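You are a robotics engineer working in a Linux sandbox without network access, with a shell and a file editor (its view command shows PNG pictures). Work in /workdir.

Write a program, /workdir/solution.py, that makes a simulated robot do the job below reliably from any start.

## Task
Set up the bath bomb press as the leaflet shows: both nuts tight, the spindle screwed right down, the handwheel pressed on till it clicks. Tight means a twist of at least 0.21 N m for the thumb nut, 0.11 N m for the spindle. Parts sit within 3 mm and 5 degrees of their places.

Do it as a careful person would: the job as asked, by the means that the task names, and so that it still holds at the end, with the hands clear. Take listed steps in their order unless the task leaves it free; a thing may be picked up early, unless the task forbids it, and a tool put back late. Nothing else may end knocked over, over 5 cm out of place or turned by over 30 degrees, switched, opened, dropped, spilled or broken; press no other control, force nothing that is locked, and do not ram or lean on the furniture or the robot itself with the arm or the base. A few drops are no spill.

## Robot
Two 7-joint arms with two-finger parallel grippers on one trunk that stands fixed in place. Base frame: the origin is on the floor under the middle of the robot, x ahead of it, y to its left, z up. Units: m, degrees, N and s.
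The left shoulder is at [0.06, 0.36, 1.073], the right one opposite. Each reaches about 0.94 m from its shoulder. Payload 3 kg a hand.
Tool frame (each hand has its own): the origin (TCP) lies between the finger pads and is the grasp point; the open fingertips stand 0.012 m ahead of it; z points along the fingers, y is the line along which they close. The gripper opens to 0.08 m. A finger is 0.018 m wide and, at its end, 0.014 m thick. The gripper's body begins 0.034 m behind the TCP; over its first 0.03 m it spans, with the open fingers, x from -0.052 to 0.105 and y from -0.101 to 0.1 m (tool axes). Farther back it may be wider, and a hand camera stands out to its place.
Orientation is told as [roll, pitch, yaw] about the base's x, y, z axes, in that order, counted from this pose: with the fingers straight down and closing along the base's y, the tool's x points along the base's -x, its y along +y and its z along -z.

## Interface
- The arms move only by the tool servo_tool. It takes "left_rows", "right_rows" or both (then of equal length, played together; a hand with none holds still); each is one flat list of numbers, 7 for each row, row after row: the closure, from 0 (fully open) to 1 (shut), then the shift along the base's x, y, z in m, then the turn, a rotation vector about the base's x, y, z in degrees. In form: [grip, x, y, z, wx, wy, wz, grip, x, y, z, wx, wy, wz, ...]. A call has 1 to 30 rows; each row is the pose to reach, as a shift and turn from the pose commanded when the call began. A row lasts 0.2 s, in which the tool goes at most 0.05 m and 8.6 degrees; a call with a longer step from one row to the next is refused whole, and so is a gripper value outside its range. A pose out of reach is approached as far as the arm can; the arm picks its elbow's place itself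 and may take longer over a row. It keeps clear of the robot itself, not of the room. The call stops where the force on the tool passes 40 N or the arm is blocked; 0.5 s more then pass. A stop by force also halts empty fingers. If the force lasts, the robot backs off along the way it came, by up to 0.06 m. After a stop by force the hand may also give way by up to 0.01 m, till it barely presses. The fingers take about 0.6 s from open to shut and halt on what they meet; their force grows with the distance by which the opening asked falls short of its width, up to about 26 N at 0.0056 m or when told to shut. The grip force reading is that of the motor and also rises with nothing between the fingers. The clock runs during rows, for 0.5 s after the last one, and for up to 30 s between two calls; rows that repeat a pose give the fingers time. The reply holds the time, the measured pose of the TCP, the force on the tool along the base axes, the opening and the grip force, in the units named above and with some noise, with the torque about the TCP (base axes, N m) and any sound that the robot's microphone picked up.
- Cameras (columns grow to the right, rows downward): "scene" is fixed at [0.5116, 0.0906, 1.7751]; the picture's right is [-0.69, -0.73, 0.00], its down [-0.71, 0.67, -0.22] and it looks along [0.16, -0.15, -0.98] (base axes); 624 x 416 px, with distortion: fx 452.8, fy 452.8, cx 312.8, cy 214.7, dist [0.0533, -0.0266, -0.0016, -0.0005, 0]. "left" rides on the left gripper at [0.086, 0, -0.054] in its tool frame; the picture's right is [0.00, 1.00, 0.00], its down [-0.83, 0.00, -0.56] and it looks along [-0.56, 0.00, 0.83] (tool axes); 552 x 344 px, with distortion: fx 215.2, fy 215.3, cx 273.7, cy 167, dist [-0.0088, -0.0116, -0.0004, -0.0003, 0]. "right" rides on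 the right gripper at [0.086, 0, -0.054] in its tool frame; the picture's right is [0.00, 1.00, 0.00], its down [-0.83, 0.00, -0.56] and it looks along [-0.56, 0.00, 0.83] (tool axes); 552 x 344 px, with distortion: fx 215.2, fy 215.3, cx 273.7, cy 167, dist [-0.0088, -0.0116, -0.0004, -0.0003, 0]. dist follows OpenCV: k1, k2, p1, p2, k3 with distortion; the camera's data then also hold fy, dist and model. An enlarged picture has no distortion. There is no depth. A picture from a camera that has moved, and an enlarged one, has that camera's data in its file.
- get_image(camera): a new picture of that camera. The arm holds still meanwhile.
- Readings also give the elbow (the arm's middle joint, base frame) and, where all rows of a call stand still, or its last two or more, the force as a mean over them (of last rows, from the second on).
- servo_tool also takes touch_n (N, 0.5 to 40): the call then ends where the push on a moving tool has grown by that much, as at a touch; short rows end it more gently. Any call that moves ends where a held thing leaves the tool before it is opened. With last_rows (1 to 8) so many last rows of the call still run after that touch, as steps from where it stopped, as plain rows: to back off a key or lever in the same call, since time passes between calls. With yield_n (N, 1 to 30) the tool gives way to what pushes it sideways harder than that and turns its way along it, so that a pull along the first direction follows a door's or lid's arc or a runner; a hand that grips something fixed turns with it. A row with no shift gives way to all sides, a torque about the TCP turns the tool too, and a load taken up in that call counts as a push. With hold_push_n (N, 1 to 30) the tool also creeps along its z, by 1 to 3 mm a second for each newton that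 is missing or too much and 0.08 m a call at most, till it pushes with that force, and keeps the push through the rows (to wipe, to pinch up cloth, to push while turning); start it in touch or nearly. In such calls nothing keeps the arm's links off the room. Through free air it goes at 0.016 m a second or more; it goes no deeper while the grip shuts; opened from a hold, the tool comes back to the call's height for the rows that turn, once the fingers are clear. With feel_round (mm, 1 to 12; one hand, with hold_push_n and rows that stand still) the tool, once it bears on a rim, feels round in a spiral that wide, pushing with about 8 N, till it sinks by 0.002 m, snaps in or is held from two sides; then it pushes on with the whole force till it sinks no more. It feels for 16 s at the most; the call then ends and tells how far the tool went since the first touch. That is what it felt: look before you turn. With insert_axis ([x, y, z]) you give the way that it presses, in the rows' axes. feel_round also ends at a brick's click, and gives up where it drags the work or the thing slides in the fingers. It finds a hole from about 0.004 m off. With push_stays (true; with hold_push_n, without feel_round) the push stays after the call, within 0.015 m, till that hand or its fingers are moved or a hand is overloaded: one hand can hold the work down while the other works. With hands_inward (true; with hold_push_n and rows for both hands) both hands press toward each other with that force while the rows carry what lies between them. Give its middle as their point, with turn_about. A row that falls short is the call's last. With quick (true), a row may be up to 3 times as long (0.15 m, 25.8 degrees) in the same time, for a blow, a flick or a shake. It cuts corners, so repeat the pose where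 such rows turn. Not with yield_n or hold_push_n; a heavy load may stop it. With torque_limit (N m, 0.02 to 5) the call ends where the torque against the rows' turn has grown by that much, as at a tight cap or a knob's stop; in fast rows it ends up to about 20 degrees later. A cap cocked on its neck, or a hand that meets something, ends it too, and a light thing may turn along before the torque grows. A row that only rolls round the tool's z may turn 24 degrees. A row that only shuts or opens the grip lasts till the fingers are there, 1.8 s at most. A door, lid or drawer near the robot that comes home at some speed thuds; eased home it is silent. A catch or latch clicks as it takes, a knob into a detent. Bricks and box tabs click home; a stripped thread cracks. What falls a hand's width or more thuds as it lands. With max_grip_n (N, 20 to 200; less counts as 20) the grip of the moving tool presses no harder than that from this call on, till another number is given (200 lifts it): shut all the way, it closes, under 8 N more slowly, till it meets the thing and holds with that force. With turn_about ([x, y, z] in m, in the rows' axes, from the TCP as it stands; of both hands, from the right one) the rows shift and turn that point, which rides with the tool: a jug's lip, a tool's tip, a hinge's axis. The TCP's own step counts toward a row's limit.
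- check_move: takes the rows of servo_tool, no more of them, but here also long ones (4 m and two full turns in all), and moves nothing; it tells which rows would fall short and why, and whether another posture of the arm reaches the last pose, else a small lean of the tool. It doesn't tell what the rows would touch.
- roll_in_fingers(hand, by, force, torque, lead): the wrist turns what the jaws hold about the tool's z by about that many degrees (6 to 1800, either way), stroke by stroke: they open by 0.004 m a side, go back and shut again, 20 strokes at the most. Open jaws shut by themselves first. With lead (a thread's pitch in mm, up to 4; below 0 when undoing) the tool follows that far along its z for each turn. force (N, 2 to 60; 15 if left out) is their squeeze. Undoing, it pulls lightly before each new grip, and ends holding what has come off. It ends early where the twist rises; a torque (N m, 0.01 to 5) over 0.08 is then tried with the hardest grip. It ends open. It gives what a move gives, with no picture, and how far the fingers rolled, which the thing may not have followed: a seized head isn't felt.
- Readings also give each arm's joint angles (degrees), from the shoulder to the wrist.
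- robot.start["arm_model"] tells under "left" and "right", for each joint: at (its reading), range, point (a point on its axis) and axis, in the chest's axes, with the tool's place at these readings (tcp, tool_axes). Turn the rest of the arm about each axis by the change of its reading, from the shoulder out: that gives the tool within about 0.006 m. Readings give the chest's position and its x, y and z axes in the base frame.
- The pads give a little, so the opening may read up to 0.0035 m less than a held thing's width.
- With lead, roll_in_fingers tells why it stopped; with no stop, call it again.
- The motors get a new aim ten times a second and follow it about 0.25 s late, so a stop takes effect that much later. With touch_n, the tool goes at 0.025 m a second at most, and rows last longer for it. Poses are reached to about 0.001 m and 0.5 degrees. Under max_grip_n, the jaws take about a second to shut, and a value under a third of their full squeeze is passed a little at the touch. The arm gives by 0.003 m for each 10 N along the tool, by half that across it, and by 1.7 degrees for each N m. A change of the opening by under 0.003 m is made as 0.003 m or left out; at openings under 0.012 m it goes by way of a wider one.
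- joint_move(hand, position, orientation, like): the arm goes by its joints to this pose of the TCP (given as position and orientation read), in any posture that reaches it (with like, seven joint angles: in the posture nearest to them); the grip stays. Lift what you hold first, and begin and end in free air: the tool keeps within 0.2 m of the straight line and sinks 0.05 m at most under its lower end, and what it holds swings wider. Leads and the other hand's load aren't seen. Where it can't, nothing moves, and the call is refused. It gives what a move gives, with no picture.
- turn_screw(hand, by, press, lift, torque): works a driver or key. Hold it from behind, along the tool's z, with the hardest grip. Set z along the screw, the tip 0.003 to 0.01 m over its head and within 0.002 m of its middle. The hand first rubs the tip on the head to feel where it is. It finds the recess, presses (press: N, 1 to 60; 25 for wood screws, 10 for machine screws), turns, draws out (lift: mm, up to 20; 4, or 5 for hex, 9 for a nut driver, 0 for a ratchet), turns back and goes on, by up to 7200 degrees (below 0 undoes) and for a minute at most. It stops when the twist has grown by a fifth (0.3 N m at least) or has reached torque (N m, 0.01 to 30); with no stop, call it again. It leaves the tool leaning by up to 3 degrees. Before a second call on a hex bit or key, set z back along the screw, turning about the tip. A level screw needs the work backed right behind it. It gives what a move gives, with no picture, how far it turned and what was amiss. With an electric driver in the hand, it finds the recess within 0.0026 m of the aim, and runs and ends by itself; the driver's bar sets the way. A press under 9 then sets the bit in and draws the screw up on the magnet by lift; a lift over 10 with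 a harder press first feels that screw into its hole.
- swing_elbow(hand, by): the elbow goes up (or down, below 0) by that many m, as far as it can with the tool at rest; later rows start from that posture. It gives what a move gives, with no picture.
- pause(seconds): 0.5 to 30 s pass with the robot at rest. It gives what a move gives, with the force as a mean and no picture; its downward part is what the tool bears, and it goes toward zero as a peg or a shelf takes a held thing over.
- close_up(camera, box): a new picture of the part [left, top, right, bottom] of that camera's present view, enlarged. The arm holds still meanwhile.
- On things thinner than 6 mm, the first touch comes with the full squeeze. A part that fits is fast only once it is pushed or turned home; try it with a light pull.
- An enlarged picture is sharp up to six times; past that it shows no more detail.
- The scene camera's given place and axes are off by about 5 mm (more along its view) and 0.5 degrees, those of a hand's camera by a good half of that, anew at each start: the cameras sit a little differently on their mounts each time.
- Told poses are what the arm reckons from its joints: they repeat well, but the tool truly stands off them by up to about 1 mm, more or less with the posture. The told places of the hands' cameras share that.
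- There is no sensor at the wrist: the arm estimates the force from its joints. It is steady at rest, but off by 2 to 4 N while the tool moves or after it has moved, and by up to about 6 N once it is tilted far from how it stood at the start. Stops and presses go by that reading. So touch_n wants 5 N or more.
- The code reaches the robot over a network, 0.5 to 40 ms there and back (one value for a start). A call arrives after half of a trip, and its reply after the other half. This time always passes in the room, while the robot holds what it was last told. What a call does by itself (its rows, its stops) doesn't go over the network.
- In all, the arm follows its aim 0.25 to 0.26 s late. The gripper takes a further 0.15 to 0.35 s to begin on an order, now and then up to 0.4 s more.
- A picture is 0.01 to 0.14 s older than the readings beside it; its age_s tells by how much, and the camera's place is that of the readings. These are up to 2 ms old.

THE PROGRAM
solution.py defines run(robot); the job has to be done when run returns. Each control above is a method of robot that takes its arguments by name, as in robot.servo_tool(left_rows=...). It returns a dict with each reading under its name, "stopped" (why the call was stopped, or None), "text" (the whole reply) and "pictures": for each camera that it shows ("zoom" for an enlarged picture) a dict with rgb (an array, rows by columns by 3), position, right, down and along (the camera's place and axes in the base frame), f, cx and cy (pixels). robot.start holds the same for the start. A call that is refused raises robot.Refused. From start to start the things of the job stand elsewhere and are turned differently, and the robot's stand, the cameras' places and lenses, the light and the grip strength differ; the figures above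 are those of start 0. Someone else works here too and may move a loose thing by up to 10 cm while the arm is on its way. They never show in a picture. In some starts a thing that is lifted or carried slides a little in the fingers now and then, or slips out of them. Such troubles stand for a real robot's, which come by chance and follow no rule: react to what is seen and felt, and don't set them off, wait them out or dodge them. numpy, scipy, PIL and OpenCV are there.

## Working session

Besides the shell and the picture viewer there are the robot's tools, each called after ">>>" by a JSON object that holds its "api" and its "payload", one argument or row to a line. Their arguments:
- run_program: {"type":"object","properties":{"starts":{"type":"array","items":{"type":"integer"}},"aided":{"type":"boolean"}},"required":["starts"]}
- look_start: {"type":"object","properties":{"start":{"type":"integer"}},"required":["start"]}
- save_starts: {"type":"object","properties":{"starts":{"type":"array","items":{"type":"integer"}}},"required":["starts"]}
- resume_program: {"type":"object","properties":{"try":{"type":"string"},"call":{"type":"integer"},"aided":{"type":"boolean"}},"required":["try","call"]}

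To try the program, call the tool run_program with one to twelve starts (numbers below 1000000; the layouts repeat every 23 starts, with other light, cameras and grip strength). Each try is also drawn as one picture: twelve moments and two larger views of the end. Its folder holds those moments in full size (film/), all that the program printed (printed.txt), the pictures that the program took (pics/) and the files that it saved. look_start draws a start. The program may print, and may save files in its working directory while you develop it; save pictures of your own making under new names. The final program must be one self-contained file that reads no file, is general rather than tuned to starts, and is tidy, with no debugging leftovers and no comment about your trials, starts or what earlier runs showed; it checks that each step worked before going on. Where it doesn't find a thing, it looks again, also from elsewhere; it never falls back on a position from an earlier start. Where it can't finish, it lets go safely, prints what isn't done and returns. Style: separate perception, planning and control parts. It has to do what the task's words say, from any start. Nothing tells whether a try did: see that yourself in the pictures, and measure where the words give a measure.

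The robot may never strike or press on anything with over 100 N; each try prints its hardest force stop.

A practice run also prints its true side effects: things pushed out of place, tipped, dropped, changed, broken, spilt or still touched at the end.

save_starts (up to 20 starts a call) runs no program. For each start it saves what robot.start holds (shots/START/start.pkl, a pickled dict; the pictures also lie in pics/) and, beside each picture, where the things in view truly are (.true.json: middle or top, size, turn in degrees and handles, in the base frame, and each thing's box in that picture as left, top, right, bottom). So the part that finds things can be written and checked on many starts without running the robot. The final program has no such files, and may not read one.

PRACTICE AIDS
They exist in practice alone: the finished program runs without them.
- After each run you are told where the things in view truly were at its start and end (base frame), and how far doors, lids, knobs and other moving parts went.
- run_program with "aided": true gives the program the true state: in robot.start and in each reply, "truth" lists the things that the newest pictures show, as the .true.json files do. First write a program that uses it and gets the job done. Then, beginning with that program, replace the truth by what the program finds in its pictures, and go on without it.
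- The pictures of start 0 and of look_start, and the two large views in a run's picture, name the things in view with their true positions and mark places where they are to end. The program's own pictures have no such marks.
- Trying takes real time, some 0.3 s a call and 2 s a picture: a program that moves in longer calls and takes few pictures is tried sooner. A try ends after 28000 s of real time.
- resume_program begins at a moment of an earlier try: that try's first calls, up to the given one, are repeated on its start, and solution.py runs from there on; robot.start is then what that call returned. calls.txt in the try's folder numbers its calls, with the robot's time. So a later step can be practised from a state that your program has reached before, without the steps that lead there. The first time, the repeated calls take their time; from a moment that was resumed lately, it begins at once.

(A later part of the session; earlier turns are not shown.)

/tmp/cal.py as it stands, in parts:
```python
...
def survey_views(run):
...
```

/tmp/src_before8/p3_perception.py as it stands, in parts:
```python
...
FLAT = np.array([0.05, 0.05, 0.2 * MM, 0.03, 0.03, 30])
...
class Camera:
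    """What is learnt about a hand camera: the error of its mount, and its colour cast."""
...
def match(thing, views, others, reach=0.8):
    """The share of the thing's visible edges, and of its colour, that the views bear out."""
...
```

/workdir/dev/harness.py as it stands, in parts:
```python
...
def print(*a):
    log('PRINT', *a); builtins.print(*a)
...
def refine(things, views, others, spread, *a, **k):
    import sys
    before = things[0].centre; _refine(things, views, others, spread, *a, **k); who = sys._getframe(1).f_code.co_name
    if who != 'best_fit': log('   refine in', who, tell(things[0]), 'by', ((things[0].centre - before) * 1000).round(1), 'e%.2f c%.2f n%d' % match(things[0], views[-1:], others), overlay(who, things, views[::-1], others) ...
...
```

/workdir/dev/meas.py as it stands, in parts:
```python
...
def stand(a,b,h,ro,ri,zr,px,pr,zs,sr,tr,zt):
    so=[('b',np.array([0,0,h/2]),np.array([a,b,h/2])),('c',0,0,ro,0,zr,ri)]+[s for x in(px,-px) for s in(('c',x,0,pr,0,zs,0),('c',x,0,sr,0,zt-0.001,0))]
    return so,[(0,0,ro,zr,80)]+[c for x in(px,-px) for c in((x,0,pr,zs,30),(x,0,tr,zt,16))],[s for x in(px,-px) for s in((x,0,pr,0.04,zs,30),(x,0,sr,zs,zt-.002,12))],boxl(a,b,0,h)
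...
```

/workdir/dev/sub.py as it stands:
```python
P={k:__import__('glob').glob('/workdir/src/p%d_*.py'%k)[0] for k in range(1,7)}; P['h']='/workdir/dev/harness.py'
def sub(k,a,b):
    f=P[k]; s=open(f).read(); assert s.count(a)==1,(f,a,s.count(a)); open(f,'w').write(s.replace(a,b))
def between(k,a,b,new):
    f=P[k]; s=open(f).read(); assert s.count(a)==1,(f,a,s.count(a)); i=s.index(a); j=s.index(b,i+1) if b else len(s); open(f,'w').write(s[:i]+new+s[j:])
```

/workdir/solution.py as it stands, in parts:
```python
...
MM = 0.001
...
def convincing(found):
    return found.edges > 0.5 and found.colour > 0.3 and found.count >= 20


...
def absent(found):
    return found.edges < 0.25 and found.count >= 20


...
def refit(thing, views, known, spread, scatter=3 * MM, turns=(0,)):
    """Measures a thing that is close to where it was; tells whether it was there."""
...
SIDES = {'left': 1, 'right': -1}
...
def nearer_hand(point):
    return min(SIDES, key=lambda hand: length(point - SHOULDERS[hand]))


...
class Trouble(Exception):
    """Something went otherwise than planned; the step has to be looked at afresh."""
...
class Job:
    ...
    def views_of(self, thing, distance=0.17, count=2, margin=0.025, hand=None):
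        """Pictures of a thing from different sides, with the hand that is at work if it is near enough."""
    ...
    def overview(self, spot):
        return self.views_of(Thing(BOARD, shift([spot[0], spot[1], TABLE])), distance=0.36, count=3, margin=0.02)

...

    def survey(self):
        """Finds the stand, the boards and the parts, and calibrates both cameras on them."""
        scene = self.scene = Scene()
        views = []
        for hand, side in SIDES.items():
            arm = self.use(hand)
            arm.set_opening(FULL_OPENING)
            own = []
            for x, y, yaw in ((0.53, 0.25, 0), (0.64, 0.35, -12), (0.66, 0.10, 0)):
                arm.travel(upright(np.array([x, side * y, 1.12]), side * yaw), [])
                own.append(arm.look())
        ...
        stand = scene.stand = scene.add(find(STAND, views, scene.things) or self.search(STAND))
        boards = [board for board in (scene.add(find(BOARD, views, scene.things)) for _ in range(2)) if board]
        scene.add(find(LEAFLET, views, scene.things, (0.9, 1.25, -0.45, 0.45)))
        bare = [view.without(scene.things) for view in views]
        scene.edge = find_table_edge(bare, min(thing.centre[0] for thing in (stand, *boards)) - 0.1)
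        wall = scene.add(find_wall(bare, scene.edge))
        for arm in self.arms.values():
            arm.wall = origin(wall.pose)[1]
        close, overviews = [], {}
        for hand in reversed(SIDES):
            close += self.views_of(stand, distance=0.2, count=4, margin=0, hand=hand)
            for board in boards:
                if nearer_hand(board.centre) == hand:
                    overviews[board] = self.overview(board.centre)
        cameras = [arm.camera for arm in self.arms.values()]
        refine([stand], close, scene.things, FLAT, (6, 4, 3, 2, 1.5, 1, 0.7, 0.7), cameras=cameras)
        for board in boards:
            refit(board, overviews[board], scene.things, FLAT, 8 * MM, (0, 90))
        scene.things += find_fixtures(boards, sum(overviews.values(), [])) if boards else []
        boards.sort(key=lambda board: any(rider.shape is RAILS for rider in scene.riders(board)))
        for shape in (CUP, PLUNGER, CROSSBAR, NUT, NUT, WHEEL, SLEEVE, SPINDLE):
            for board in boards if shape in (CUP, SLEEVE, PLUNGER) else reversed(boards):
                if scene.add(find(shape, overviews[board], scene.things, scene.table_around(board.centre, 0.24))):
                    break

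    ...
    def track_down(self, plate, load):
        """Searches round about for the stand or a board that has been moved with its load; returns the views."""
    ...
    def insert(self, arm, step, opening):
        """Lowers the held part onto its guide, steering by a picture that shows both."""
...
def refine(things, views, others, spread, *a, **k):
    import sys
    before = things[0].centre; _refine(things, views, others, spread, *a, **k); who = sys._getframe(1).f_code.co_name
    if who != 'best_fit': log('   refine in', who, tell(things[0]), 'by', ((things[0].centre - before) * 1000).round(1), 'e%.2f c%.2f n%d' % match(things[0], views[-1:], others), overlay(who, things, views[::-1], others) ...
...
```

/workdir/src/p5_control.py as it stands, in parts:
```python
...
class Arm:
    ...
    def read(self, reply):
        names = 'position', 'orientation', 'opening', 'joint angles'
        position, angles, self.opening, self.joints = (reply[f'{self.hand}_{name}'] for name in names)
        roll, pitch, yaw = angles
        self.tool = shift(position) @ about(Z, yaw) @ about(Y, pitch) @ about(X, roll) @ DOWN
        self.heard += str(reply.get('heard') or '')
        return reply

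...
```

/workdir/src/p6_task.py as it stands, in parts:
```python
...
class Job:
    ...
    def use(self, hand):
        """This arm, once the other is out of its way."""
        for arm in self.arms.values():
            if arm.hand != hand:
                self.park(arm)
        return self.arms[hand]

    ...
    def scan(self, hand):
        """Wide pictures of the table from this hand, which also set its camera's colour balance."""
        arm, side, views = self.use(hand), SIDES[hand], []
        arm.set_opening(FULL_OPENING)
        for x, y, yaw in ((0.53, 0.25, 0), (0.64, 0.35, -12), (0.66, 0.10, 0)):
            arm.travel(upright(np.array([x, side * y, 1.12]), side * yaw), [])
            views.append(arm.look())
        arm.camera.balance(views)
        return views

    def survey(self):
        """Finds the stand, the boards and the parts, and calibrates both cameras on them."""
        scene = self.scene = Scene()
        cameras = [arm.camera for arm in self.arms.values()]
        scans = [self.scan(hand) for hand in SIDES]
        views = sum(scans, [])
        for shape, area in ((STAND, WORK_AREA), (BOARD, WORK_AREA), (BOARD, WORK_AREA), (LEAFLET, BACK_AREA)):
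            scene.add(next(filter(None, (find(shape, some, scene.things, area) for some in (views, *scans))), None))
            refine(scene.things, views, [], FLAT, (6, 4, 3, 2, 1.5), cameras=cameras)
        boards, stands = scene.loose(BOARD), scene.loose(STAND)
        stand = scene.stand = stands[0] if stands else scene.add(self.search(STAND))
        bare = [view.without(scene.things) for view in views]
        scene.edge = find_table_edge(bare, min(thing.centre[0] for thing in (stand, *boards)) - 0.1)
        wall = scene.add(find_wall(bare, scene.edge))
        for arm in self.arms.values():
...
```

```bash
cd /workdir && cat > /tmp/cal2.py <<'E'
import sys; B=sys.argv[1:]; sys.argv=sys.argv[:1]
exec(open('/tmp/cal.py').read())
for run in B:
    V,close,cams,things,T,st=survey_views(run); stand=things[0]; cl=list(cams.values()); out=run
    for c in cl: c.mount=np.zeros(6)
    for n in range(1,len(things)+1): refine(things[:n],V,[],FLAT,(6,4,3,2,1.5),cameras=cl)
    for h in ('right','left'):
        own=[v for v in close if v.camera is cams[h]]
        refine([stand],own,things,FLAT,(6,4,3,2,1.5,1,0.7,0.7),cameras=[cams[h]])
        out+=' | %s %s %s d%s'%(h[0],((stand.centre-T['centre'])*1e3).round(1),' '.join('%.2f'%match(stand,[v],[]).edges for v in own),((cams[h].mount-st['cams'][h][0])*[1e3,1e3,1e3,1,1,1]).round(1))
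    print(out,flush=True)
E
(python /tmp/cal2.py 046_start32 047_start54 047_start47 047_start31 044_start11 046_start38 044_start13 044_start3 047_start24 > /tmp/a.txt 2>&1 &  python /tmp/cal2.py 045_start27 045_start28 045_start37 046_start30 046_start33 044_start1 045_start23 045_start25 045_start29 > /tmp/b.txt 2>&1; wait); cat /tmp/a.txt /tmp/b.txt
```

```text
046_start32 | r [-0.7  1.4  0.9] 0.75 0.79 0.78 0.76 d[-0.  -0.1 -0.2 -0.   0.  -0. ] | l [-0.7 -1.5  0.8] 0.82 0.58 0.79 0.80 d[-1.8 -2.2 -0.8 -0.   0.1 -0. ]
047_start54 | r [-0.2 -0.7 -0. ] 0.74 0.77 0.76 0.82 d[ 0.7 -0.2 -0.3 -0.  -0.2  0.2] | l [-0.2 -0.1 -0.1] 0.80 0.78 0.79 0.74 d[-0.2 -0.2  0.  -0.   0.1 -0.1]
047_start47 | r [ 1.  -0.1  0.2] 0.71 0.79 0.73 0.76 d[-0.9 -0.2 -0.1 -0.   0.1 -0.1] | l [1.2 1.4 0.3] 0.73 0.72 0.76 0.70 d[ 1.5  0.4 -0.9 -0.  -0.3  0.3]
047_start31 | r [-0.8 -0.2  0.7] 0.69 0.77 0.76 0.77 d[ 0.4 -0.6 -0.1 -0.1 -0.   0.2] | l [0.3 0.1 0.6] 0.78 0.78 0.79 0.71 d[ 1.1 -0.1 -0.1 -0.  -0.3  0.2]
044_start11 | r [ 0.5 -0.   0.4] 0.76 0.77 0.81 0.78 d[ 0.1  0.3 -0.4  0.   0.   0. ] | l [ 0.5 -0.4  0.4] 0.78 0.72 0.69 0.71 d[ 0.1  0.2 -0.2 -0.  -0.   0. ]
046_start38 | r [0.2 0.4 0.5] 0.78 0.71 0.74 0.70 d[-0.7 -0.1 -0.3 -0.   0.2 -0.3] | l [-0.4  0.1  0.6] 0.75 0.79 0.74 0.71 d[-0.4  0.3 -0.5  0.   0.1 -0. ]
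044_start13 | r [0.1 0.2 0.3] 0.67 0.79 0.80 0.77 d[ 0.9  0.2 -0.3 -0.  -0.2  0.3] | l [-0.2 -0.7  0.3] 0.80 0.75 0.78 0.78 d[ 0.8  0.1 -0.4 -0.  -0.2  0.4]
044_start3 | r [0.2 0.2 0.5] 0.79 0.78 0.78 0.73 d[ 0.2  0.2 -0.1  0.  -0.   0. ] | l [0.8 0.3 0.4] 0.70 0.75 0.78 0.73 d[0.  0.3 0.1 0.  0.1 0. ]
047_start24 | r [ 0.6 -0.1  0.4] 0.74 0.74 0.74 0.79 d[-0.2 -0.8 -0.4 -0.  -0.2  0.3] | l [0.8 1.8 0.4] 0.76 0.78 0.79 0.74 d[ 0.6 -0.  -0.2 -0.  -0.1  0.1]
045_start27 | r [-0.4 -1.1  0.1] 0.75 0.74 0.77 0.76 d[ 0.1  0.  -0.2 -0.  -0.   0. ] | l [-0.1 -0.5  0.1] 0.64 0.66 0.73 0.64 d[ 0.7 -0.1  0.  -0.1 -0.1  0. ]
045_start28 | r [-0.5  1.2  0.2] 0.76 0.76 0.73 0.78 d[-0.2  0.3  0.   0.1  0.2 -0.1] | l [-0.1  0.   0.2] 0.77 0.75 0.72 0.67 d[-0.7 -0.1  0.4 -0.   0.2 -0.2]
045_start37 | r [-0.5  0.4  0.6] 0.72 0.74 0.65 0.80 d[ 1.4  0.4 -0.4  0.  -0.3  0.3] | l [-0.2 -0.4  0.6] 0.80 0.78 0.74 0.83 d[-0.6  0.1 -0.1 -0.   0.1 -0.2]
046_start30 | r [-0.7  0.2  0.5] 0.70 0.71 0.73 0.73 d[ 0.   0.8  0.6  0.1 -0.1  0.4] | l [-0.2  0.1  0.6] 0.77 0.76 0.80 0.76 d[ 0.6 -0.2 -0.5 -0.  -0.2  0.3]
046_start33 | r [0.2 1.6 0.5] 0.78 0.77 0.79 0.78 d[-0.3  0.2 -0.2  0.   0.1 -0.1] | l [1.5 0.6 0.5] 0.73 0.73 0.71 0.66 d[-1.6  0.7  1.1  0.   0.4 -0.2]
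044_start1 | r [0.5 0.2 0.7] 0.73 0.76 0.77 0.79 d[ 0.6 -0.1 -0.7  0.  -0.2  0.3] | l [0.8 1.  0.7] 0.81 0.78 0.75 0.75 d[ 0.3  0.1 -0.2 -0.  -0.1  0.1]
045_start23 | r [ 0.2 -0.5  0.1] 0.75 0.75 0.82 0.74 d[ 0.7  0.5 -0.3  0.1 -0.2  0.4] | l [ 1.1 -1.3  0. ] 0.79 0.79 0.77 0.80 d[ 1.4 -0.  -0.3 -0.1 -0.4  0.6]
045_start25 | r [-0.1  1.1  0.2] 0.79 0.78 0.73 0.82 d[ 0.8  0.1 -0.4  0.  -0.1  0.1] | l [0.5 0.5 0.2] 0.76 0.76 0.71 0.80 d[-0.2  0.  -0.2  0.   0.  -0.1]
045_start29 | r [ 0.3 -0.8  0.5] 0.73 0.77 0.74 0.73 d[-0.5  0.3 -0.4  0.   0.1 -0.1] | l [-0.1 -0.3  0.5] 0.81 0.77 0.80 0.78 d[ 0.7  0.4 -0.4  0.  -0.2  0.2]
```

```bash
cd /workdir && python - <<'E'
import sys; sys.path.insert(0,'dev')
from sub import *
between(6,"        close, overviews = [], {}","        scene.things += find_fixtures",'''        close, overviews = [], {}
        for hand in reversed(SIDES):
            close += self.calibrate(hand)
            for board in (board for board in boards if nearer_hand(board.centre) == hand):
                overviews[board] = self.overview(board.centre)
                if not refit(board, overviews[board], scene.things, FLAT, 8 * MM, (0, 90)):
                    overviews[board] = self.track_down(board, [])
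        refine([stand], close, scene.things, FLAT, (4, 4, 4))
''')
sub(6,'''    def survey(self):
        """Finds the stand, the boards and the parts, and calibrates both cameras on them."""
''','''    def calibrate(self, hand):
        """Works out how this hand's camera sits on its mount, from views all round the stand; returns the views."""
        stand, things = self.scene.stand, self.scene.things
        views = self.views_of(stand, distance=0.2, count=4, margin=0, hand=hand)
        refine([stand], views, things, FLAT, (6, 4, 3, 2, 1.5, 1, 0.7, 0.7), cameras=[self.arms[hand].camera])
        if not convincing(match(stand, views, things)) or any(absent(match(stand, [view], things)) for view in views):
            raise Trouble('the stand has been moved')
        return views

    def survey(self):
        """Finds the stand, the boards, what is round about and the parts."""
''')
sub('h',"    before = things[0].centre; _refine","    if not things: return\n    before = things[0].centre; _refine")
E
grep -n "for board in (board" -B3 -A8 src/p6*.py; cat dev/fast.py; ./build EXTRA=dev/fast.py; wc -l solution.py
```

```text
100-        close, overviews = [], {}
101-        for hand in reversed(SIDES):
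102-            close += self.calibrate(hand)
103:            for board in (board for board in boards if nearer_hand(board.centre) == hand):
104-                overviews[board] = self.overview(board.centre)
105-                if not refit(board, overviews[board], scene.things, FLAT, 8 * MM, (0, 90)):
106-                    overviews[board] = self.track_down(board, [])
107-        refine([stand], close, scene.things, FLAT, (4, 4, 4))
108-        scene.things += find_fixtures(boards, sum(overviews.values(), [])) if boards else []
109-        boards.sort(key=lambda board: any(rider.shape is RAILS for rider in scene.riders(board)))
110-        for shape in (CUP, PLUNGER, CROSSBAR, NUT, NUT, WHEEL, SLEEVE, SPINDLE):
111-            for board in boards if shape in (CUP, SLEEVE, PLUNGER) else reversed(boards):
for k in (4,5,6): STEPS[k]=STEPS[k]._replace(seat=STEPS[k].rest)
STEPS[7]=STEPS[7]._replace(entry=194,rest=184,seat=183)
def _t(self,part,step): self.stand_over(origin(part.pose)+SCREW_GRIPS[step.shape]*Z,0.041,part)
Job.tighten=_t
2253 solution.py
```

```bash
cd /workdir && python - <<'E'
import sys; sys.path.insert(0,'dev')
from sub import *
sub(6,'''        arm, side, views = self.use(hand), SIDES[hand], []
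''','''        arm, side, views = self.use(hand), SIDES[hand], []
        arm.camera = Camera()
''')
sub(6,'''        cameras = [arm.camera for arm in self.arms.values()]
        scans = [self.scan(hand) for hand in SIDES]
        views = sum(scans, [])
''','''        scans = [self.scan(hand) for hand in SIDES]
        views, cameras = sum(scans, []), [arm.camera for arm in self.arms.values()]
''')
E
./build EXTRA=dev/fast.py
```

```text
(no output)
```

>>> {"api": "run_program", "payload": {
  "starts": [47,54,26,34,35,36],
  "aided": true
}}

```text
start 47: the program ran to its end; ended at 932 s after 600 calls; force stops 0; side effects: none; picture: runs/048_start47/film.png
truly, at the start (base frame, m): press stand middle [0.74, 0.152, 0.822], turned -2.0 degrees; pink mold cup middle [0.596, 0.292, 0.756], turned 67.0 degrees; mold sleeve middle [0.699, 0.504, 0.776], turned 82.0 degrees; purple plunger middle [0.854, 0.264, 0.787], turned -35.0 degrees; crossbar middle [0.758, -0.175, 0.768], turned -90.0 degrees; thumb nut middle [0.606, -0.154, 0.747], turned 4.0 degrees; thumb nut middle [0.611, -0.201, 0.747], turned 168.0 degrees; spindle middle [0.87, -0.092, 0.764], turned 14.0 degrees; black handwheel middle [0.838, -0.23, 0.763], turned -90.0 degrees; parts board middle [0.758, -0.175, 0.765], turned -90.0 degrees; parts board middle [0.758, 0.375, 0.745], turned -90.0 degrees
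truly, at the end (base frame, m): press stand middle [0.663, 0.015, 0.822], turned -4.0 degrees; pink mold cup middle [0.664, 0.015, 0.77], turned 71.0 degrees; mold sleeve middle [0.664, 0.016, 0.789], turned -45.0 degrees; purple plunger middle [0.665, 0.016, 0.823], turned -66.0 degrees; crossbar middle [0.664, 0.014, 0.883], turned 176.0 degrees; thumb nut middle [0.592, 0.02, 0.902], turned -8.0 degrees; thumb nut middle [0.735, 0.01, 0.902], turned -68.0 degrees; spindle middle [0.664, 0.014, 0.902], turned -21.0 degrees; black handwheel middle [0.664, 0.014, 0.936], turned -88.0 degrees; door middle [0.05, -0.572, 0.999], turned to 0.0 degrees (shut 0.0, open 100.0)
truly, parts that move: door turns from 0 (shut) to 100 (open) degrees: 0 at the start, 0 to 0 on the way, 0 at the end
The press is set up.

start 54: the program ran to its end; ended at 722 s after 448 calls; force stops 0; side effects: none; picture: runs/048_start54/film.png
truly, at the start (base frame, m): press stand middle [0.748, 0.088, 0.822], turned 176.0 degrees; pink mold cup middle [0.631, 0.272, 0.766], turned 51.0 degrees; mold sleeve middle [0.829, 0.452, 0.779], turned 129.0 degrees; purple plunger middle [0.88, 0.274, 0.782], turned -162.0 degrees; crossbar middle [0.767, -0.189, 0.768], turned -73.0 degrees; thumb nut middle [0.627, -0.223, 0.747], turned -111.0 degrees; thumb nut middle [0.706, -0.222, 0.757], turned 50.0 degrees; spindle middle [0.844, -0.16, 0.764], turned 128.0 degrees; black handwheel middle [0.855, -0.25, 0.763], turned -99.0 degrees; parts board middle [0.767, -0.189, 0.765], turned -73.0 degrees; parts board middle [0.74, 0.374, 0.745], turned -87.0 degrees
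truly, at the end (base frame, m): press stand middle [0.673, 0.008, 0.822], turned 173.0 degrees; pink mold cup middle [0.674, 0.009, 0.77], turned 36.0 degrees; mold sleeve middle [0.674, 0.009, 0.789], turned 88.0 degrees; purple plunger middle [0.675, 0.01, 0.823], turned 135.0 degrees; crossbar middle [0.674, 0.008, 0.883], turned 173.0 degrees; thumb nut middle [0.602, 0.017, 0.902], turned -86.0 degrees; thumb nut middle [0.745, 0.0, 0.902], turned 60.0 degrees; spindle middle [0.674, 0.008, 0.902], turned 7.0 degrees; black handwheel middle [0.674, 0.008, 0.936], turned -66.0 degrees; door middle [0.05, -0.572, 0.999], turned to 0.0 degrees (shut 0.0, open 100.0)
truly, parts that move: door turns from 0 (shut) to 100 (open) degrees: 0 at the start, 0 to 0 on the way, 0 at the end
The press is set up.

start 26: the program ran to its end; ended at 877 s after 475 calls; force stops 0; side effects: none; picture: runs/048_start26/film.png
truly, at the start (base frame, m): press stand middle [0.794, -0.083, 0.822], turned -97.0 degrees; pink mold cup middle [0.668, 0.08, 0.756], turned -132.0 degrees; mold sleeve middle [0.76, 0.216, 0.779], turned 150.0 degrees; purple plunger middle [0.881, 0.125, 0.787], turned -90.0 degrees; crossbar middle [0.802, -0.394, 0.768], turned -100.0 degrees; thumb nut middle [0.712, -0.308, 0.757], turned -120.0 degrees; thumb nut middle [0.688, -0.393, 0.757], turned -33.0 degrees; spindle middle [0.942, -0.38, 0.755], turned 39.0 degrees; black handwheel middle [0.852, -0.492, 0.763], turned -57.0 degrees; parts board middle [0.802, -0.394, 0.765], turned -100.0 degrees
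truly, at the end (base frame, m): press stand middle [0.72, -0.067, 0.822], turned -96.0 degrees; pink mold cup middle [0.719, -0.068, 0.77], turned -166.0 degrees; mold sleeve middle [0.719, -0.067, 0.789], turned 110.0 degrees; purple plunger middle [0.72, -0.067, 0.823], turned -151.0 degrees; crossbar middle [0.72, -0.067, 0.883], turned -96.0 degrees; thumb nut middle [0.727, 0.004, 0.902], turned -60.0 degrees; thumb nut middle [0.712, -0.139, 0.902], turned -15.0 degrees; spindle middle [0.72, -0.067, 0.902], turned -157.0 degrees; black handwheel middle [0.72, -0.067, 0.936], turned -21.0 degrees
The press is set up.

start 34: the program ran to its end; ended at 827 s after 472 calls; force stops 0; side effects: none; picture: runs/048_start34/film.png
truly, at the start (base frame, m): press stand middle [0.746, -0.008, 0.822], turned -52.0 degrees; pink mold cup middle [0.741, 0.219, 0.766], turned -40.0 degrees; mold sleeve middle [0.852, 0.393, 0.779], turned 79.0 degrees; purple plunger middle [0.896, 0.167, 0.782], turned -59.0 degrees; crossbar middle [0.758, -0.275, 0.768], turned -90.0 degrees; thumb nut middle [0.625, -0.199, 0.749], turned -28.0 degrees; thumb nut middle [0.608, -0.308, 0.747], turned 91.0 degrees; spindle middle [0.885, -0.245, 0.755], turned -50.0 degrees; black handwheel middle [0.827, -0.367, 0.763], turned 145.0 degrees; parts board middle [0.758, -0.275, 0.765], turned -90.0 degrees; parts board middle [0.783, 0.283, 0.745], turned -93.0 degrees
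truly, at the end (base frame, m): press stand middle [0.725, -0.012, 0.822], turned -52.0 degrees; pink mold cup middle [0.726, -0.012, 0.77], turned -28.0 degrees; mold sleeve middle [0.726, -0.012, 0.789], turned -2.0 degrees; purple plunger middle [0.726, -0.012, 0.823], turned 11.0 degrees; crossbar middle [0.726, -0.012, 0.883], turned -51.0 degrees; thumb nut middle [0.77, -0.068, 0.902], turned 109.0 degrees; thumb nut middle [0.681, 0.045, 0.902], turned 169.0 degrees; spindle middle [0.726, -0.012, 0.902], turned -37.0 degrees; black handwheel middle [0.726, -0.012, 0.936], turned 167.0 degrees
The press is set up.

start 35: the program ran to its end; ended at 842 s after 490 calls; force stops 0; side effects: none; picture: runs/048_start35/film.png
truly, at the start (base frame, m): press stand middle [0.745, 0.036, 0.822], turned -151.0 degrees; pink mold cup middle [0.666, 0.246, 0.766], turned -156.0 degrees; mold sleeve middle [0.786, 0.344, 0.779], turned -2.0 degrees; purple plunger middle [0.818, 0.242, 0.787], turned -78.0 degrees; crossbar middle [0.761, -0.229, 0.768], turned -89.0 degrees; thumb nut middle [0.697, -0.153, 0.757], turned -29.0 degrees; thumb nut middle [0.612, -0.257, 0.747], turned -113.0 degrees; spindle middle [0.9, -0.141, 0.754], turned 36.0 degrees; black handwheel middle [0.839, -0.341, 0.763], turned 79.0 degrees; parts board middle [0.761, -0.229, 0.765], turned -89.0 degrees; parts board middle [0.763, 0.318, 0.745], turned -100.0 degrees
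truly, at the end (base frame, m): press stand middle [0.676, -0.016, 0.822], turned -154.0 degrees; pink mold cup middle [0.676, -0.016, 0.77], turned -132.0 degrees; mold sleeve middle [0.677, -0.016, 0.789], turned 10.0 degrees; purple plunger middle [0.677, -0.017, 0.823], turned -68.0 degrees; crossbar middle [0.676, -0.016, 0.883], turned -153.0 degrees; thumb nut middle [0.612, -0.048, 0.902], turned 35.0 degrees; thumb nut middle [0.741, 0.016, 0.902], turned -100.0 degrees; spindle middle [0.676, -0.016, 0.902], turned 158.0 degrees; black handwheel middle [0.676, -0.016, 0.936], turned 125.0 degrees
The press is set up.

start 36: the program ran to its end; ended at 852 s after 460 calls; force stops 0; side effects: none; picture: runs/048_start36/film.png
truly, at the start (base frame, m): press stand middle [0.709, -0.013, 0.822], turned 140.0 degrees; pink mold cup middle [0.643, 0.194, 0.766], turned 127.0 degrees; mold sleeve middle [0.707, 0.317, 0.779], turned -91.0 degrees; purple plunger middle [0.809, 0.234, 0.787], turned -90.0 degrees; crossbar middle [0.758, -0.275, 0.768], turned -90.0 degrees; thumb nut middle [0.67, -0.197, 0.757], turned 64.0 degrees; thumb nut middle [0.616, -0.281, 0.747], turned -4.0 degrees; spindle middle [0.91, -0.252, 0.753], turned -94.0 degrees; black handwheel middle [0.835, -0.347, 0.763], turned -110.0 degrees; parts board middle [0.758, -0.275, 0.765], turned -90.0 degrees; parts board middle [0.744, 0.284, 0.745], turned -90.0 degrees
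truly, at the end (base frame, m): press stand middle [0.709, -0.013, 0.822], turned 140.0 degrees; pink mold cup middle [0.71, -0.013, 0.77], turned 111.0 degrees; mold sleeve middle [0.71, -0.013, 0.789], turned -146.0 degrees; purple plunger middle [0.71, -0.013, 0.823], turned -141.0 degrees; crossbar middle [0.709, -0.013, 0.883], turned 140.0 degrees; thumb nut middle [0.765, -0.059, 0.902], turned 28.0 degrees; thumb nut middle [0.654, 0.033, 0.902], turned 30.0 degrees; spindle middle [0.709, -0.013, 0.902], turned 8.0 degrees; black handwheel middle [0.709, -0.013, 0.936], turned -85.0 degrees
The press is set up.
```

```bash
cd /workdir && for r in 47 54 26 34 35 36; do echo == $r; grep -E "ELBOW|leant|PRINT|None|REFUSED|plan spindle|NO side|in calibrate" runs/048_start$r/log.txt | cut -c1-200; done
```

```text
== 47
   45/  42 #39    refine in calibrate stand [0.7413 0.1526 0.8222] t0 ERR [1.3 0.6 0.2] t0 by [2.7 1.4 0.1] e0.79 c0.74 n362 o29 [array([-0.51,  1.39, -8.4 ,  0.16, -0.25, -0.14])]
   68/  56 #57   ELBOW [-0.0591, -0.3912, 1.3761] [0.4197, -0.3596, 1.1296] [9.5, -36.5, -7.8, 144.1, -5.1, 72.1, 4.8]
   85/  68 #69    refine in calibrate stand [0.7409 0.1533 0.8222] t0 ERR [0.9 1.3 0.2] t0 by [-0.4  0.7 -0. ] e0.72 c0.79 n471 o41 [array([ 1.36,  0.22, -0.85,  0.07, -0.14, -0.17])]
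  586/ 533 #370   plan spindle None
  675/ 610 #432   plan spindle right cost 3.2 lean 9 w28/38 final True
  932/ 844 #600 PRINT The press is set up.
== 54
   44/  36 #35    refine in calibrate stand [0.7477 0.0878 0.8224] t0 ERR [-0.3 -0.2  0.4] t0 by [-0.5  0.6 -0.1] e0.81 c0.80 n348 o29 [array([ 0.01,  4.59, -1.11, -0.13,  0.28, -0.01])]
   65/  50 #51   ELBOW [-0.0599, -0.3908, 1.375] [0.4195, -0.3599, 1.13] [9.2, -36.7, -7.7, 144.2, -4.7, 71.8, 4.3]
   85/  63 #63    refine in calibrate stand [0.7476 0.0879 0.8223] t0 ERR [-0.4 -0.1  0.3] t0 by [-0.1  0.1 -0.1] e0.71 c0.75 n470 o41 [array([ 2.65, -2.75, -4.54,  0.  , -0.15,  0.05])]
  500/ 459 #314   plan spindle right cost 0.6 lean 9 w28/38 final False
  554/ 497 #338   plan spindle right cost 2.4 lean 45 w28/38 final True
  722/ 651 #448 PRINT The press is set up.
== 26
   44/  35 #36    refine in calibrate stand [ 0.7946 -0.0833  0.8223] t0 ERR [ 0.6 -0.3  0.3] t0 by [-0.6  2.1 -0. ] e0.76 c0.70 n425 o29 [array([ -0.24,  -2.12, -11.92,  -0.07,  -0.02,  -0.1 ])]
   48/  37 #37   ELBOW [0.2151, -0.3959, 1.3579] [0.6238, -0.5002, 0.914] [-11.5, 14.5, -3.0, 128.7, 34.7, 26.2, -74.4]
   73/  55 #55    refine in calibrate stand [ 0.7949 -0.0825  0.8223] t0 ERR [0.9 0.5 0.3] t0 by [0.3 0.8 0. ] e0.67 c0.71 n430 o41 [array([ 0.11, -2.24, -1.16, -0.01,  0.13,  0.2 ])]
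  336/ 290 #192   ELBOW [0.3551, -0.4131, 1.2029] [0.8068, -0.4115, 0.8482] [-14.1, 52.3, 14.4, 73.3, -13.7, 56.1, -103.0]
  511/ 446 #296   plan spindle None
  524/ 454 #301   ELBOW [0.34, -0.417, 1.2299] [0.8191, -0.4578, 1.0168] [-15.6, 46.9, 14.6, 57.1, -11.0, 77.2, -108.1]
  570/ 526 #328   plan spindle right cost 4.6 lean 21 w11/21 final False
  640/ 575 #347   ELBOW [0.3389, -0.425, 1.2299] [0.7917, -0.4597, 0.8808] [-16.5, 47.0, 12.0, 77.3, -10.7, 56.9, -75.5]
  641/ 576 #348   ELBOW [0.336, -0.4339, 1.231] [0.7901, -0.4666, 0.8843] [-19.3, 46.9, 15.0, 77.3, -12.9, 57.5, -91.6]
  642/ 583 #350   plan spindle right cost 4.0 lean 38 w28/38 final True
  717/ 649 #390   ELBOW [0.346, -0.447, 1.2039] [0.8016, -0.5176, 0.8765] [-20.3, 52.1, 12.6, 68.7, -11.4, 60.8, -113.4]
  877/ 799 #475 PRINT The press is set up.
== 34
   44/  37 #36    refine in calibrate stand [ 0.7462 -0.0076  0.8225] t0 ERR [0.2 0.4 0.5] t0 by [2.9 1.1 0.1] e0.75 c0.80 n440 o29 [array([ 4.58,  0.73, -2.08,  0.07, -0.02,  0.01])]
   62/  49 #48   ELBOW [-0.0579, -0.398, 1.3751] [0.4197, -0.3599, 1.1294] [11.5, -36.6, -9.5, 144.1, -6.2, 72.2, 5.3]
   80/  61 #60    refine in calibrate stand [ 0.7469 -0.0091  0.8225] t0 ERR [ 0.9 -1.1  0.5] t0 by [ 0.6 -1.5 -0. ] e0.73 c0.75 n463 o41 [array([-0.58,  2.38,  1.04, -0.01,  0.42, -0.23])]
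   91/  72 #67    find plunger None e0.35 c0.95 n453 o68
   91/  72 #67    find plunger None  o69
  256/ 225 #154    find plunger None e0.36 c0.80 n275 o176
  268/ 233 #161    find plunger None e0.24 c0.84 n316 o182
  281/ 243 #168    find plunger None e0.26 c0.87 n491 o188
  301/ 256 #179    find plunger None  o189
  318/ 265 #188    find plunger None  o190
  338/ 277 #198   ELBOW [0.228, -0.402, 1.3502] [0.6764, -0.5034, 1.0173] [-14.9, 17.4, 1.9, 103.3, -0.5, 59.5, -117.9]
  338/ 278 #199    find plunger None  o191
  356/ 289 #209   ELBOW [-0.052, -0.4261, 1.3731] [0.4212, -0.3599, 1.1303] [20.1, -37.1, -16.7, 143.3, -10.3, 73.3, 9.9]
  607/ 540 #358   plan spindle right cost 3.7 lean 12 w11/21 final False
  658/ 578 #378   plan spindle right cost 2.2 lean 45 w28/38 final True
  827/ 739 #472 PRINT The press is set up.
== 35
   46/  40 #38    refine in calibrate stand [0.7457 0.0356 0.8222] t0 ERR [ 0.7 -0.4  0.2] t0 by [ 2.1  1.  -0. ] e0.80 c0.78 n380 o29 [array([ 2.3 , -0.41, -2.3 ,  0.01, -0.  ,  0.07])]
   62/  50 #49   ELBOW [-0.0572, -0.4099, 1.374] [0.4206, -0.3606, 1.1297] [14.9, -36.9, -12.7, 143.8, -7.5, 72.5, 7.0]
   81/  62 #63    refine in calibrate stand [0.745  0.0361 0.8222] t0 ERR [-0.   0.1  0.2] t0 by [-0.7  0.5  0. ] e0.72 c0.83 n440 o41 [array([  2.17,  -1.16, -11.65,  -0.14,   0.11,  -0.2 ])]
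  478/ 423 #293   plan spindle None
  545/ 499 #329   plan spindle right cost 6.5 lean 40 w64/74 final False
  620/ 555 #358   plan spindle right cost 2.4 lean 37 w28/38 final True
  841/ 759 #489   ELBOW [-0.0561, -0.4211, 1.3721] [0.4192, -0.3607, 1.1306] [18.2, -37.4, -15.2, 143.7, -9.5, 73.1, 9.2]
  842/ 760 #490 PRINT The press is set up.
== 36
   46/  42 #37    refine in calibrate stand [ 0.7091 -0.0139  0.8225] t0 ERR [ 0.1 -0.9  0.5] t0 by [ 1.7  1.7 -0. ] e0.74 c0.80 n469 o29 [array([ 2.51, -0.32, -6.34,  0.06,  0.18, -0.33])]
   66/  55 #49   ELBOW [-0.056, -0.389, 1.377] [0.4214, -0.3592, 1.1304] [9.1, -35.9, -7.5, 143.6, -4.7, 72.2, 4.6]
   88/  69 #62    refine in calibrate stand [ 0.7095 -0.0134  0.8226] t0 ERR [ 0.5 -0.4  0.6] t0 by [0.4 0.5 0. ] e0.78 c0.82 n474 o41 [array([-0.01,  0.88,  1.47, -0.  ,  0.11, -0.16])]
   99/ 105 #69    find spindle None e0.46 c1.00 n327 o110
   99/ 110 #69    find spindle None e0.31 c1.00 n222 o121
  457/ 414 #269    find spindle None e0.34 c1.00 n221 o253
  469/ 427 #277    find spindle None e0.36 c1.00 n322 o264
  492/ 444 #286    find spindle None e0.24 c1.00 n338 o275
  515/ 460 #296    find spindle None e0.27 c1.00 n364 o286
  535/ 476 #305    find spindle None e0.27 c1.00 n357 o297
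  562/ 492 #316   ELBOW [0.241, -0.401, 1.3418] [0.6931, -0.4973, 1.0184] [-13.6, 20.0, 1.6, 99.4, -0.9, 60.8, -131.8]
  562/ 495 #317    find spindle None e0.25 c1.00 n356 o308
  574/ 505 #324    find spindle None e0.28 c1.00 n272 o319
  580/ 509 #326   ELBOW [-0.0561, -0.4139, 1.3739] [0.4203, -0.3606, 1.1301] [16.2, -37.0, -13.5, 143.8, -8.6, 72.7, 7.9]
  594/ 532 #336    find spindle None e0.26 c1.00 n289 o330
  618/ 546 #344   ELBOW [0.326, -0.432, 1.2481] [0.7994, -0.4025, 0.9208] [-20.5, 43.6, 18.4, 80.3, 6.5, 55.2, -79.6]
  631/ 585 #353   plan spindle right cost 6.2 lean 24 w64/74 final False
  698/ 636 #376   plan spindle right cost 3.7 lean 37 w28/38 final True
  852/ 787 #460 PRINT The press is set up.
```

```bash
cd /workdir && python -c "
from PIL import Image
import glob
fs=[glob.glob('runs/048_start%d/o%03d*'%k)[0] for k in ((34,68),(34,182),(36,110),(36,319))]
ims=[Image.open(f).convert('RGB') for f in fs]; w,h=ims[0].size
m=Image.new('RGB',(w,h*len(ims)))
for k,i in enumerate(ims): m.paste(i,(0,k*h))
m.save('/tmp/m.png')"; grep -v "in grown" runs/048_start34/log.txt | grep -E "plunger|leaflet" | cut -c1-160 | head -14;  grep -v "in grown" runs/048_start36/log.txt | grep -E "find  spindle|leaflet" | cut -c1-160 | head; awk '/o6[3-8] /' runs/048_start34/log.txt | cut -c1-170;  awk '/o10[0-9] /' runs/048_start36/log.txt | cut -c1-170
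```

```text
   23/  22 #24    find  leaflet [1.0526 0.0459 0.8725] t0 e0.68 c1.00 n457 o27
   91/  72 #67    find plunger None e0.35 c0.95 n453 o68
   91/  72 #67    find plunger None  o69
  256/ 225 #154    find plunger None e0.36 c0.80 n275 o176
  268/ 233 #161    find plunger None e0.24 c0.84 n316 o182
  281/ 243 #168    find plunger None e0.26 c0.87 n491 o188
  301/ 256 #179    find plunger None  o189
  318/ 265 #188    find plunger None  o190
  338/ 278 #199    find plunger None  o191
  349/ 286 #207    find  plunger [0.8972 0.1673 0.7825] t19 ERR [1.2 0.3 0.5] t19 e0.71 c0.98 n527 o197
  364/ 296 #214    find  plunger [0.895  0.1665 0.7838] t20 ERR [-1.  -0.5  1.8] t19 e0.59 c0.94 n346 o204
  364/ 296 #214   plan plunger left cost 2.5 lean 28 w22/32 final True
  377/ 305 #219    refine in pick plunger [0.8951 0.1663 0.7834] t20 ERR [-0.9 -0.7  1.4] t19 by [ 0.2 -0.2 -0.4] e0.67 c0.67 n136 o205 
  392/ 320 #227    gauge plunger [ 0.7266 -0.0123  0.862 ] t0 ERR [ 0.6 -0.3  1. ] t0 e0.79 c1.00 n107 slid [-4.1  0.3  5.1] [ 0.4 -0.4  0.4] o211
   26/  27 #26    find  leaflet [1.0435 0.0458 0.8725] t0 e0.73 c1.00 n475 o27
  620/ 550 #347    find  spindle [ 0.9099 -0.2518  0.7525] t76 ERR [-0.1  0.2 -0.5] t76 e0.60 c1.00 n355 o341
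  631/ 558 #353    find  spindle [ 0.9091 -0.2522  0.7532] t76 ERR [-0.9 -0.2  0.2] t76 e0.67 c1.00 n240 o353
  698/ 633 #376    find  spindle [ 0.71   -0.3459  0.7643] t89 ERR [-1.  -0.9  0.3] t90 e0.64 c1.00 n238 o366
   91/  72 #67    refine in grown plunger [0.8981 0.1517 0.7577] t105 ERR [  2.1 -15.3 -24.3] t19 by [ 0.1 -4.1  0.7] e0.26 c0.89 n105 o63 
   91/  72 #67    refine in grown plunger [0.8935 0.175  0.786 ] t6 ERR [-2.5  8.   4. ] t19 by [ 0.2  2.  -1. ] e0.27 c0.95 n126 o64 
   91/  72 #67    refine in grown plunger [0.9118 0.1769 0.775 ] t77 ERR [15.8  9.9 -7. ] t19 by [ 0.6 -1.2 -1.1] e0.31 c1.00 n120 o65 
   91/  72 #67    refine in grown plunger [0.8973 0.1605 0.7748] t69 ERR [ 1.3 -6.5 -7.2] t19 by [-0.5 -0.8  0.5] e0.15 c1.00 n107 o66 
   91/  72 #67    refine in grown plunger [0.8952 0.1624 0.7696] t4 ERR [ -0.8  -4.6 -12.4] t19 by [ 1.4 -1.5 -1. ] e0.16 c0.65 n108 o67 
   99/ 104 #69    refine in grown spindle [ 0.908  -0.255   0.7529] t94 ERR [-2.  -3.  -0.1] t76 by [-0.2  0.6 -3. ] e0.42 c1.00 n121 o100 
   99/ 104 #69    refine in grown spindle [ 0.9126 -0.2316  0.7499] t85 ERR [ 2.6 20.4 -3.1] t76 by [ 1.2 -0.3 -3.4] e0.44 c1.00 n125 o101 
   99/ 104 #69    refine in grown spindle [ 0.5496 -0.4164  0.7512] t90 ERR [-360.4 -164.4   -1.8] t76 by [ 0. -1. -0.] e0.17 c1.00 n68 o102 
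   99/ 104 #69    refine in grown spindle [ 0.9195 -0.248   0.7527] t88 ERR [ 9.5  4.  -0.3] t76 by [-0.2 -0.4 -1.3] e0.26 c1.00 n127 o103 
   99/ 104 #69    refine in grown spindle [ 0.9013 -0.2467  0.7506] t89 ERR [-8.7  5.3 -2.4] t76 by [ 0.2  0.4 -0.5] e0.35 c1.00 n98 o104 
   99/ 104 #69    refine in grown spindle [ 0.9129 -0.242   0.7655] t50 ERR [ 2.9 10.  12.5] t76 by [ 2.  -0.9 -1.5] e0.18 c1.00 n115 o105 
   99/ 105 #69    refine in grown spindle [ 0.913  -0.2271  0.751 ] t61 ERR [ 3.  24.9 -2. ] t76 by [-0.2  1.2 -2.1] e0.37 c1.00 n112 o106 
   99/ 105 #69    refine in grown spindle [ 0.9188 -0.2583  0.7547] t54 ERR [ 8.8 -6.3  1.7] t76 by [ 1.  -2.4 -1.8] e0.21 c1.00 n118 o107 
   99/ 105 #69    refine in grown spindle [ 0.9104 -0.2502  0.753 ] t71 ERR [0.4 1.8 0. ] t76 by [-0.4 -0.8 -0.2] e0.42 c1.00 n126 o108 
   99/ 105 #69    refine in grown spindle [ 0.5504 -0.3688  0.7583] t61 ERR [-359.6 -116.8    5.3] t76 by [-0.2  0.2 -0.7] e0.05 c1.00 n90 o109 
```

View /tmp/m.png

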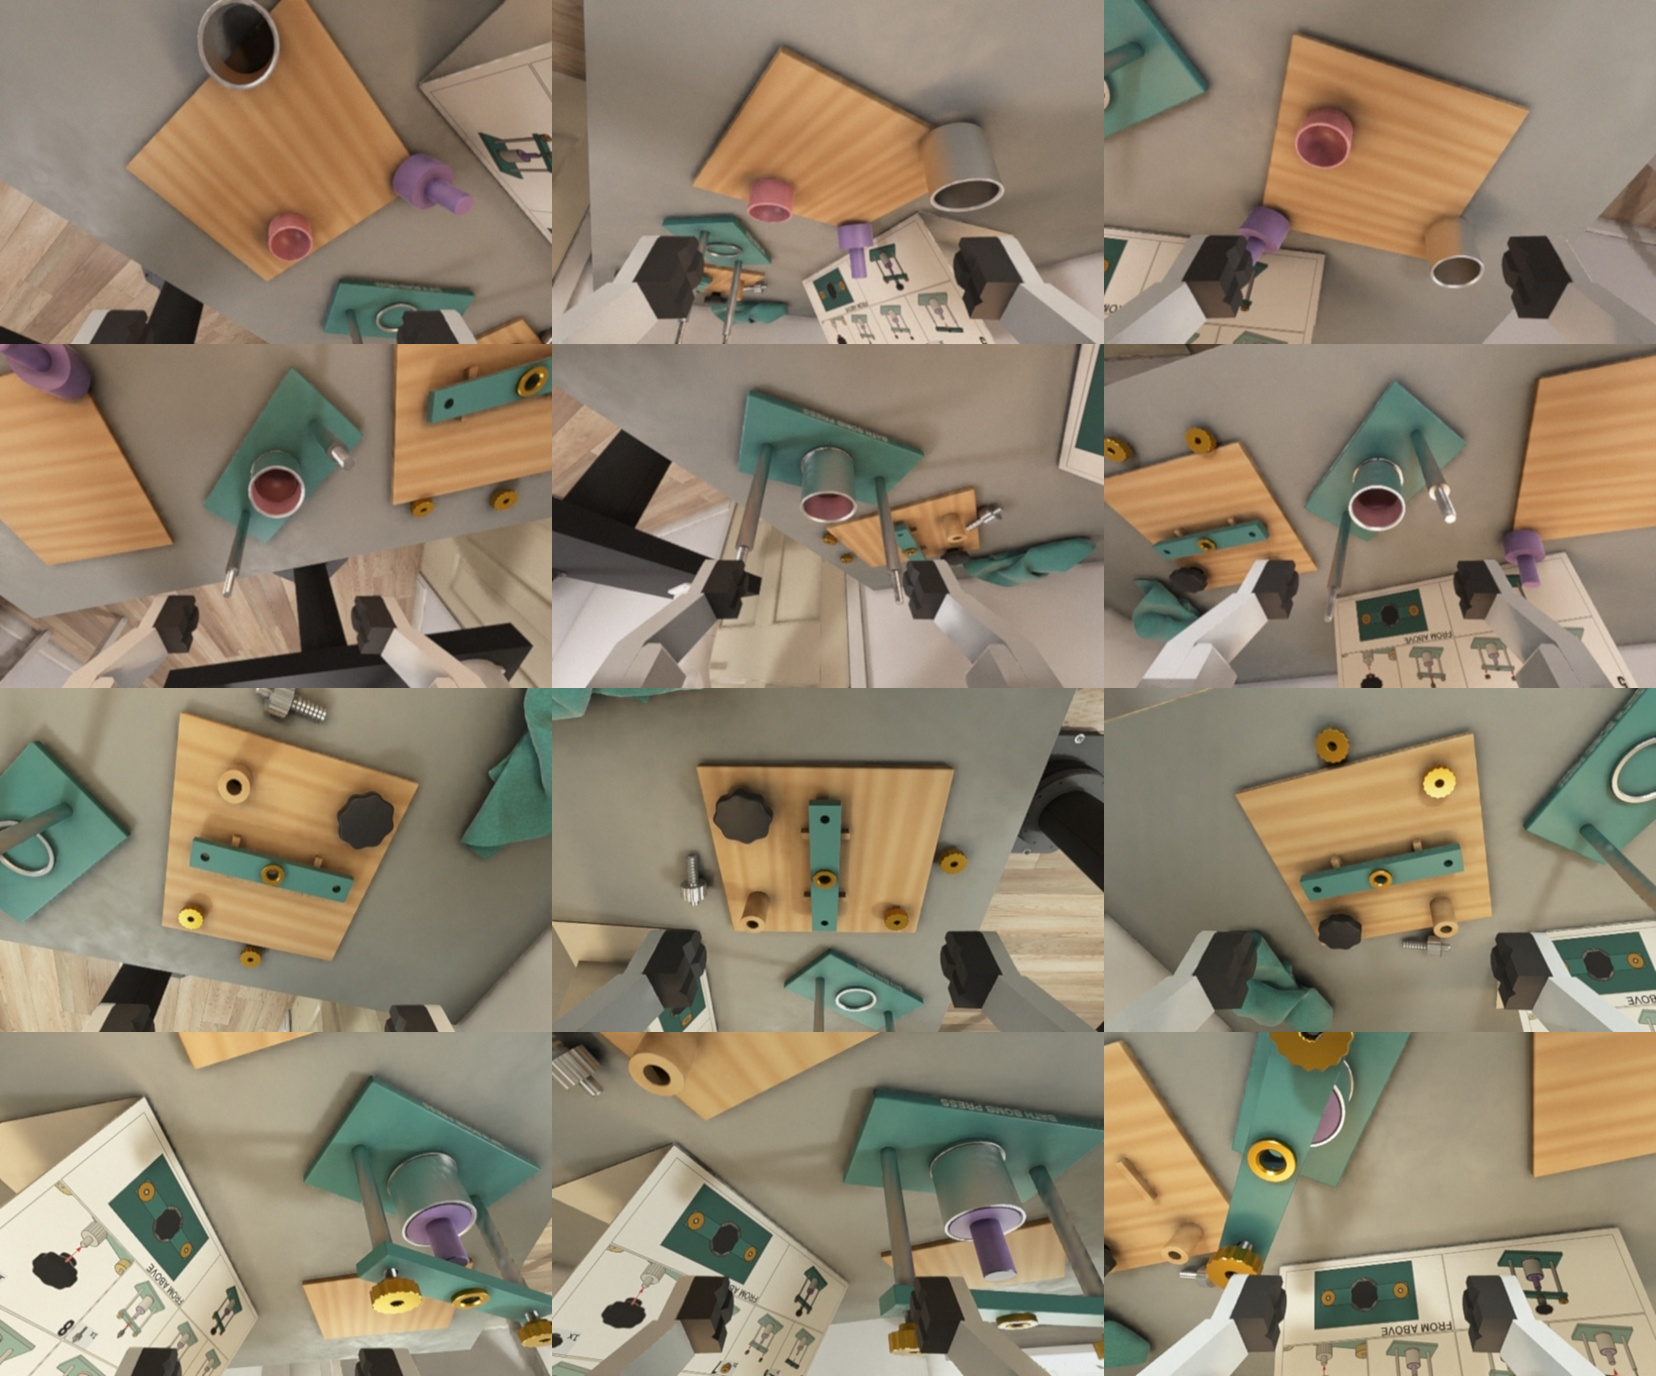

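```bash
cd /workdir && grep -n "tilts\|= Shape(" src/p2_models.py; ls dev /tmp/*.py
```

```text
41:    tilts: the leans at which it may be found, the usual one first; None for things that always lie flat.
47:    def __init__(self, name, solids, edges=(), flanks=(), colour=None, tilts=None, period=0, dull=False, grain=()):
49:        self.tilts, self.period, self.dull = tilts, period, dull
103:STAND = Shape(
111:CUP = Shape(
114:    colour='pink', tilts=(0, 20, 70, 90, 110, 160, 180))
115:SLEEVE = Shape(
118:    tilts=(0, 18, 75, 90))
119:PLUNGER = Shape(
122:    colour='purple', tilts=(0, 18, 70, 90, 110))
123:CROSSBAR = Shape(
127:    colour='teal', tilts=(0,), period=180)
128:NUT = Shape(
131:    [flank(14.6, 6, 14.5)], colour='brass', tilts=(0, 25, 55, 90, 125, 155, 180))
132:SPINDLE = Shape(
135:    [flank(5.5, 1, 35, step=2), flank(13.8, 36, 52, step=2), flank(5, 52, 63, step=2)], tilts=(90, 60, 75, 105),
138:WHEEL = Shape(
142:    [flank(26, 15, 25), flank(11.5, 0, 14)], colour='black', tilts=(0, 20, 45, 90, 160, 180), period=45, dull=True)
143:BOARD = Shape(
145:RAILS = Shape('rails', [Block(10, 20, (x - 4, x + 4, -26, 26)) for x in (-45, 45)])
147:HOLDER = Shape('holder', [Round(13.5, 10, 50)], [circle(13.5, 50), circle(6.5, 50, wall=-1)], colour='wood')
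150:LEAFLET = Shape(
154:TABLE_EDGE = Shape('table edge', [Block(-30, 0, (0, 30, -500, 500))], [line((0, -500, 0), (0, 500, 0), Z, -X, 12)])
155:WALL = Shape('wall', [Block(0, 800, (-900, 700, -100, 0))], [line((30, 0, 0), (650, 0, 0), Z, Y, 12)])
157:FINGER = Shape('finger', [Block(-8, 12.5, (-9, 9, 0, 15), (-9, 9, 0, 14)),
159:PALM = Shape('palm', [Block(-100, -34, (-32, 32, -101, 101), (-20, 20, -101, 101)),
163:LINK = Shape('link', [Round(65, -65, 65)])
/tmp/a.py
/tmp/cal.py
/tmp/cal2.py
/tmp/crop.py
/tmp/e.py
/tmp/e1.py
/tmp/e10.py
/tmp/e2.py
/tmp/e3.py
/tmp/e4.py
/tmp/e5.py
/tmp/e6.py
/tmp/e7.py
/tmp/e8.py
/tmp/e9.py
/tmp/keep.py
/tmp/rel.py
/tmp/seq.py
/tmp/sv.py
/tmp/t.py
/tmp/t2.py
/tmp/t3.py
/tmp/t4.py
/tmp/t5.py
/tmp/u.py
/tmp/v.py
/tmp/w47.py
/tmp/why.py

dev:
__pycache__
dragtest.py
drops.py
e1.py
e10.py
e11.py
e12.py
e13.py
e14.py
e2.py
e3.py
e4.py
e5.py
e6.py
e7.py
e8.py
e9.py
elbow_test.py
fast.py
harness.py
lib0.py
mc.py
mc2.py
meas.py
meas2.py
off.py
reach_test.py
stand.pkl
sub.py
t1.py
t2.py
t3.py
t4.py
t5.py
t6.py
x1.py
```

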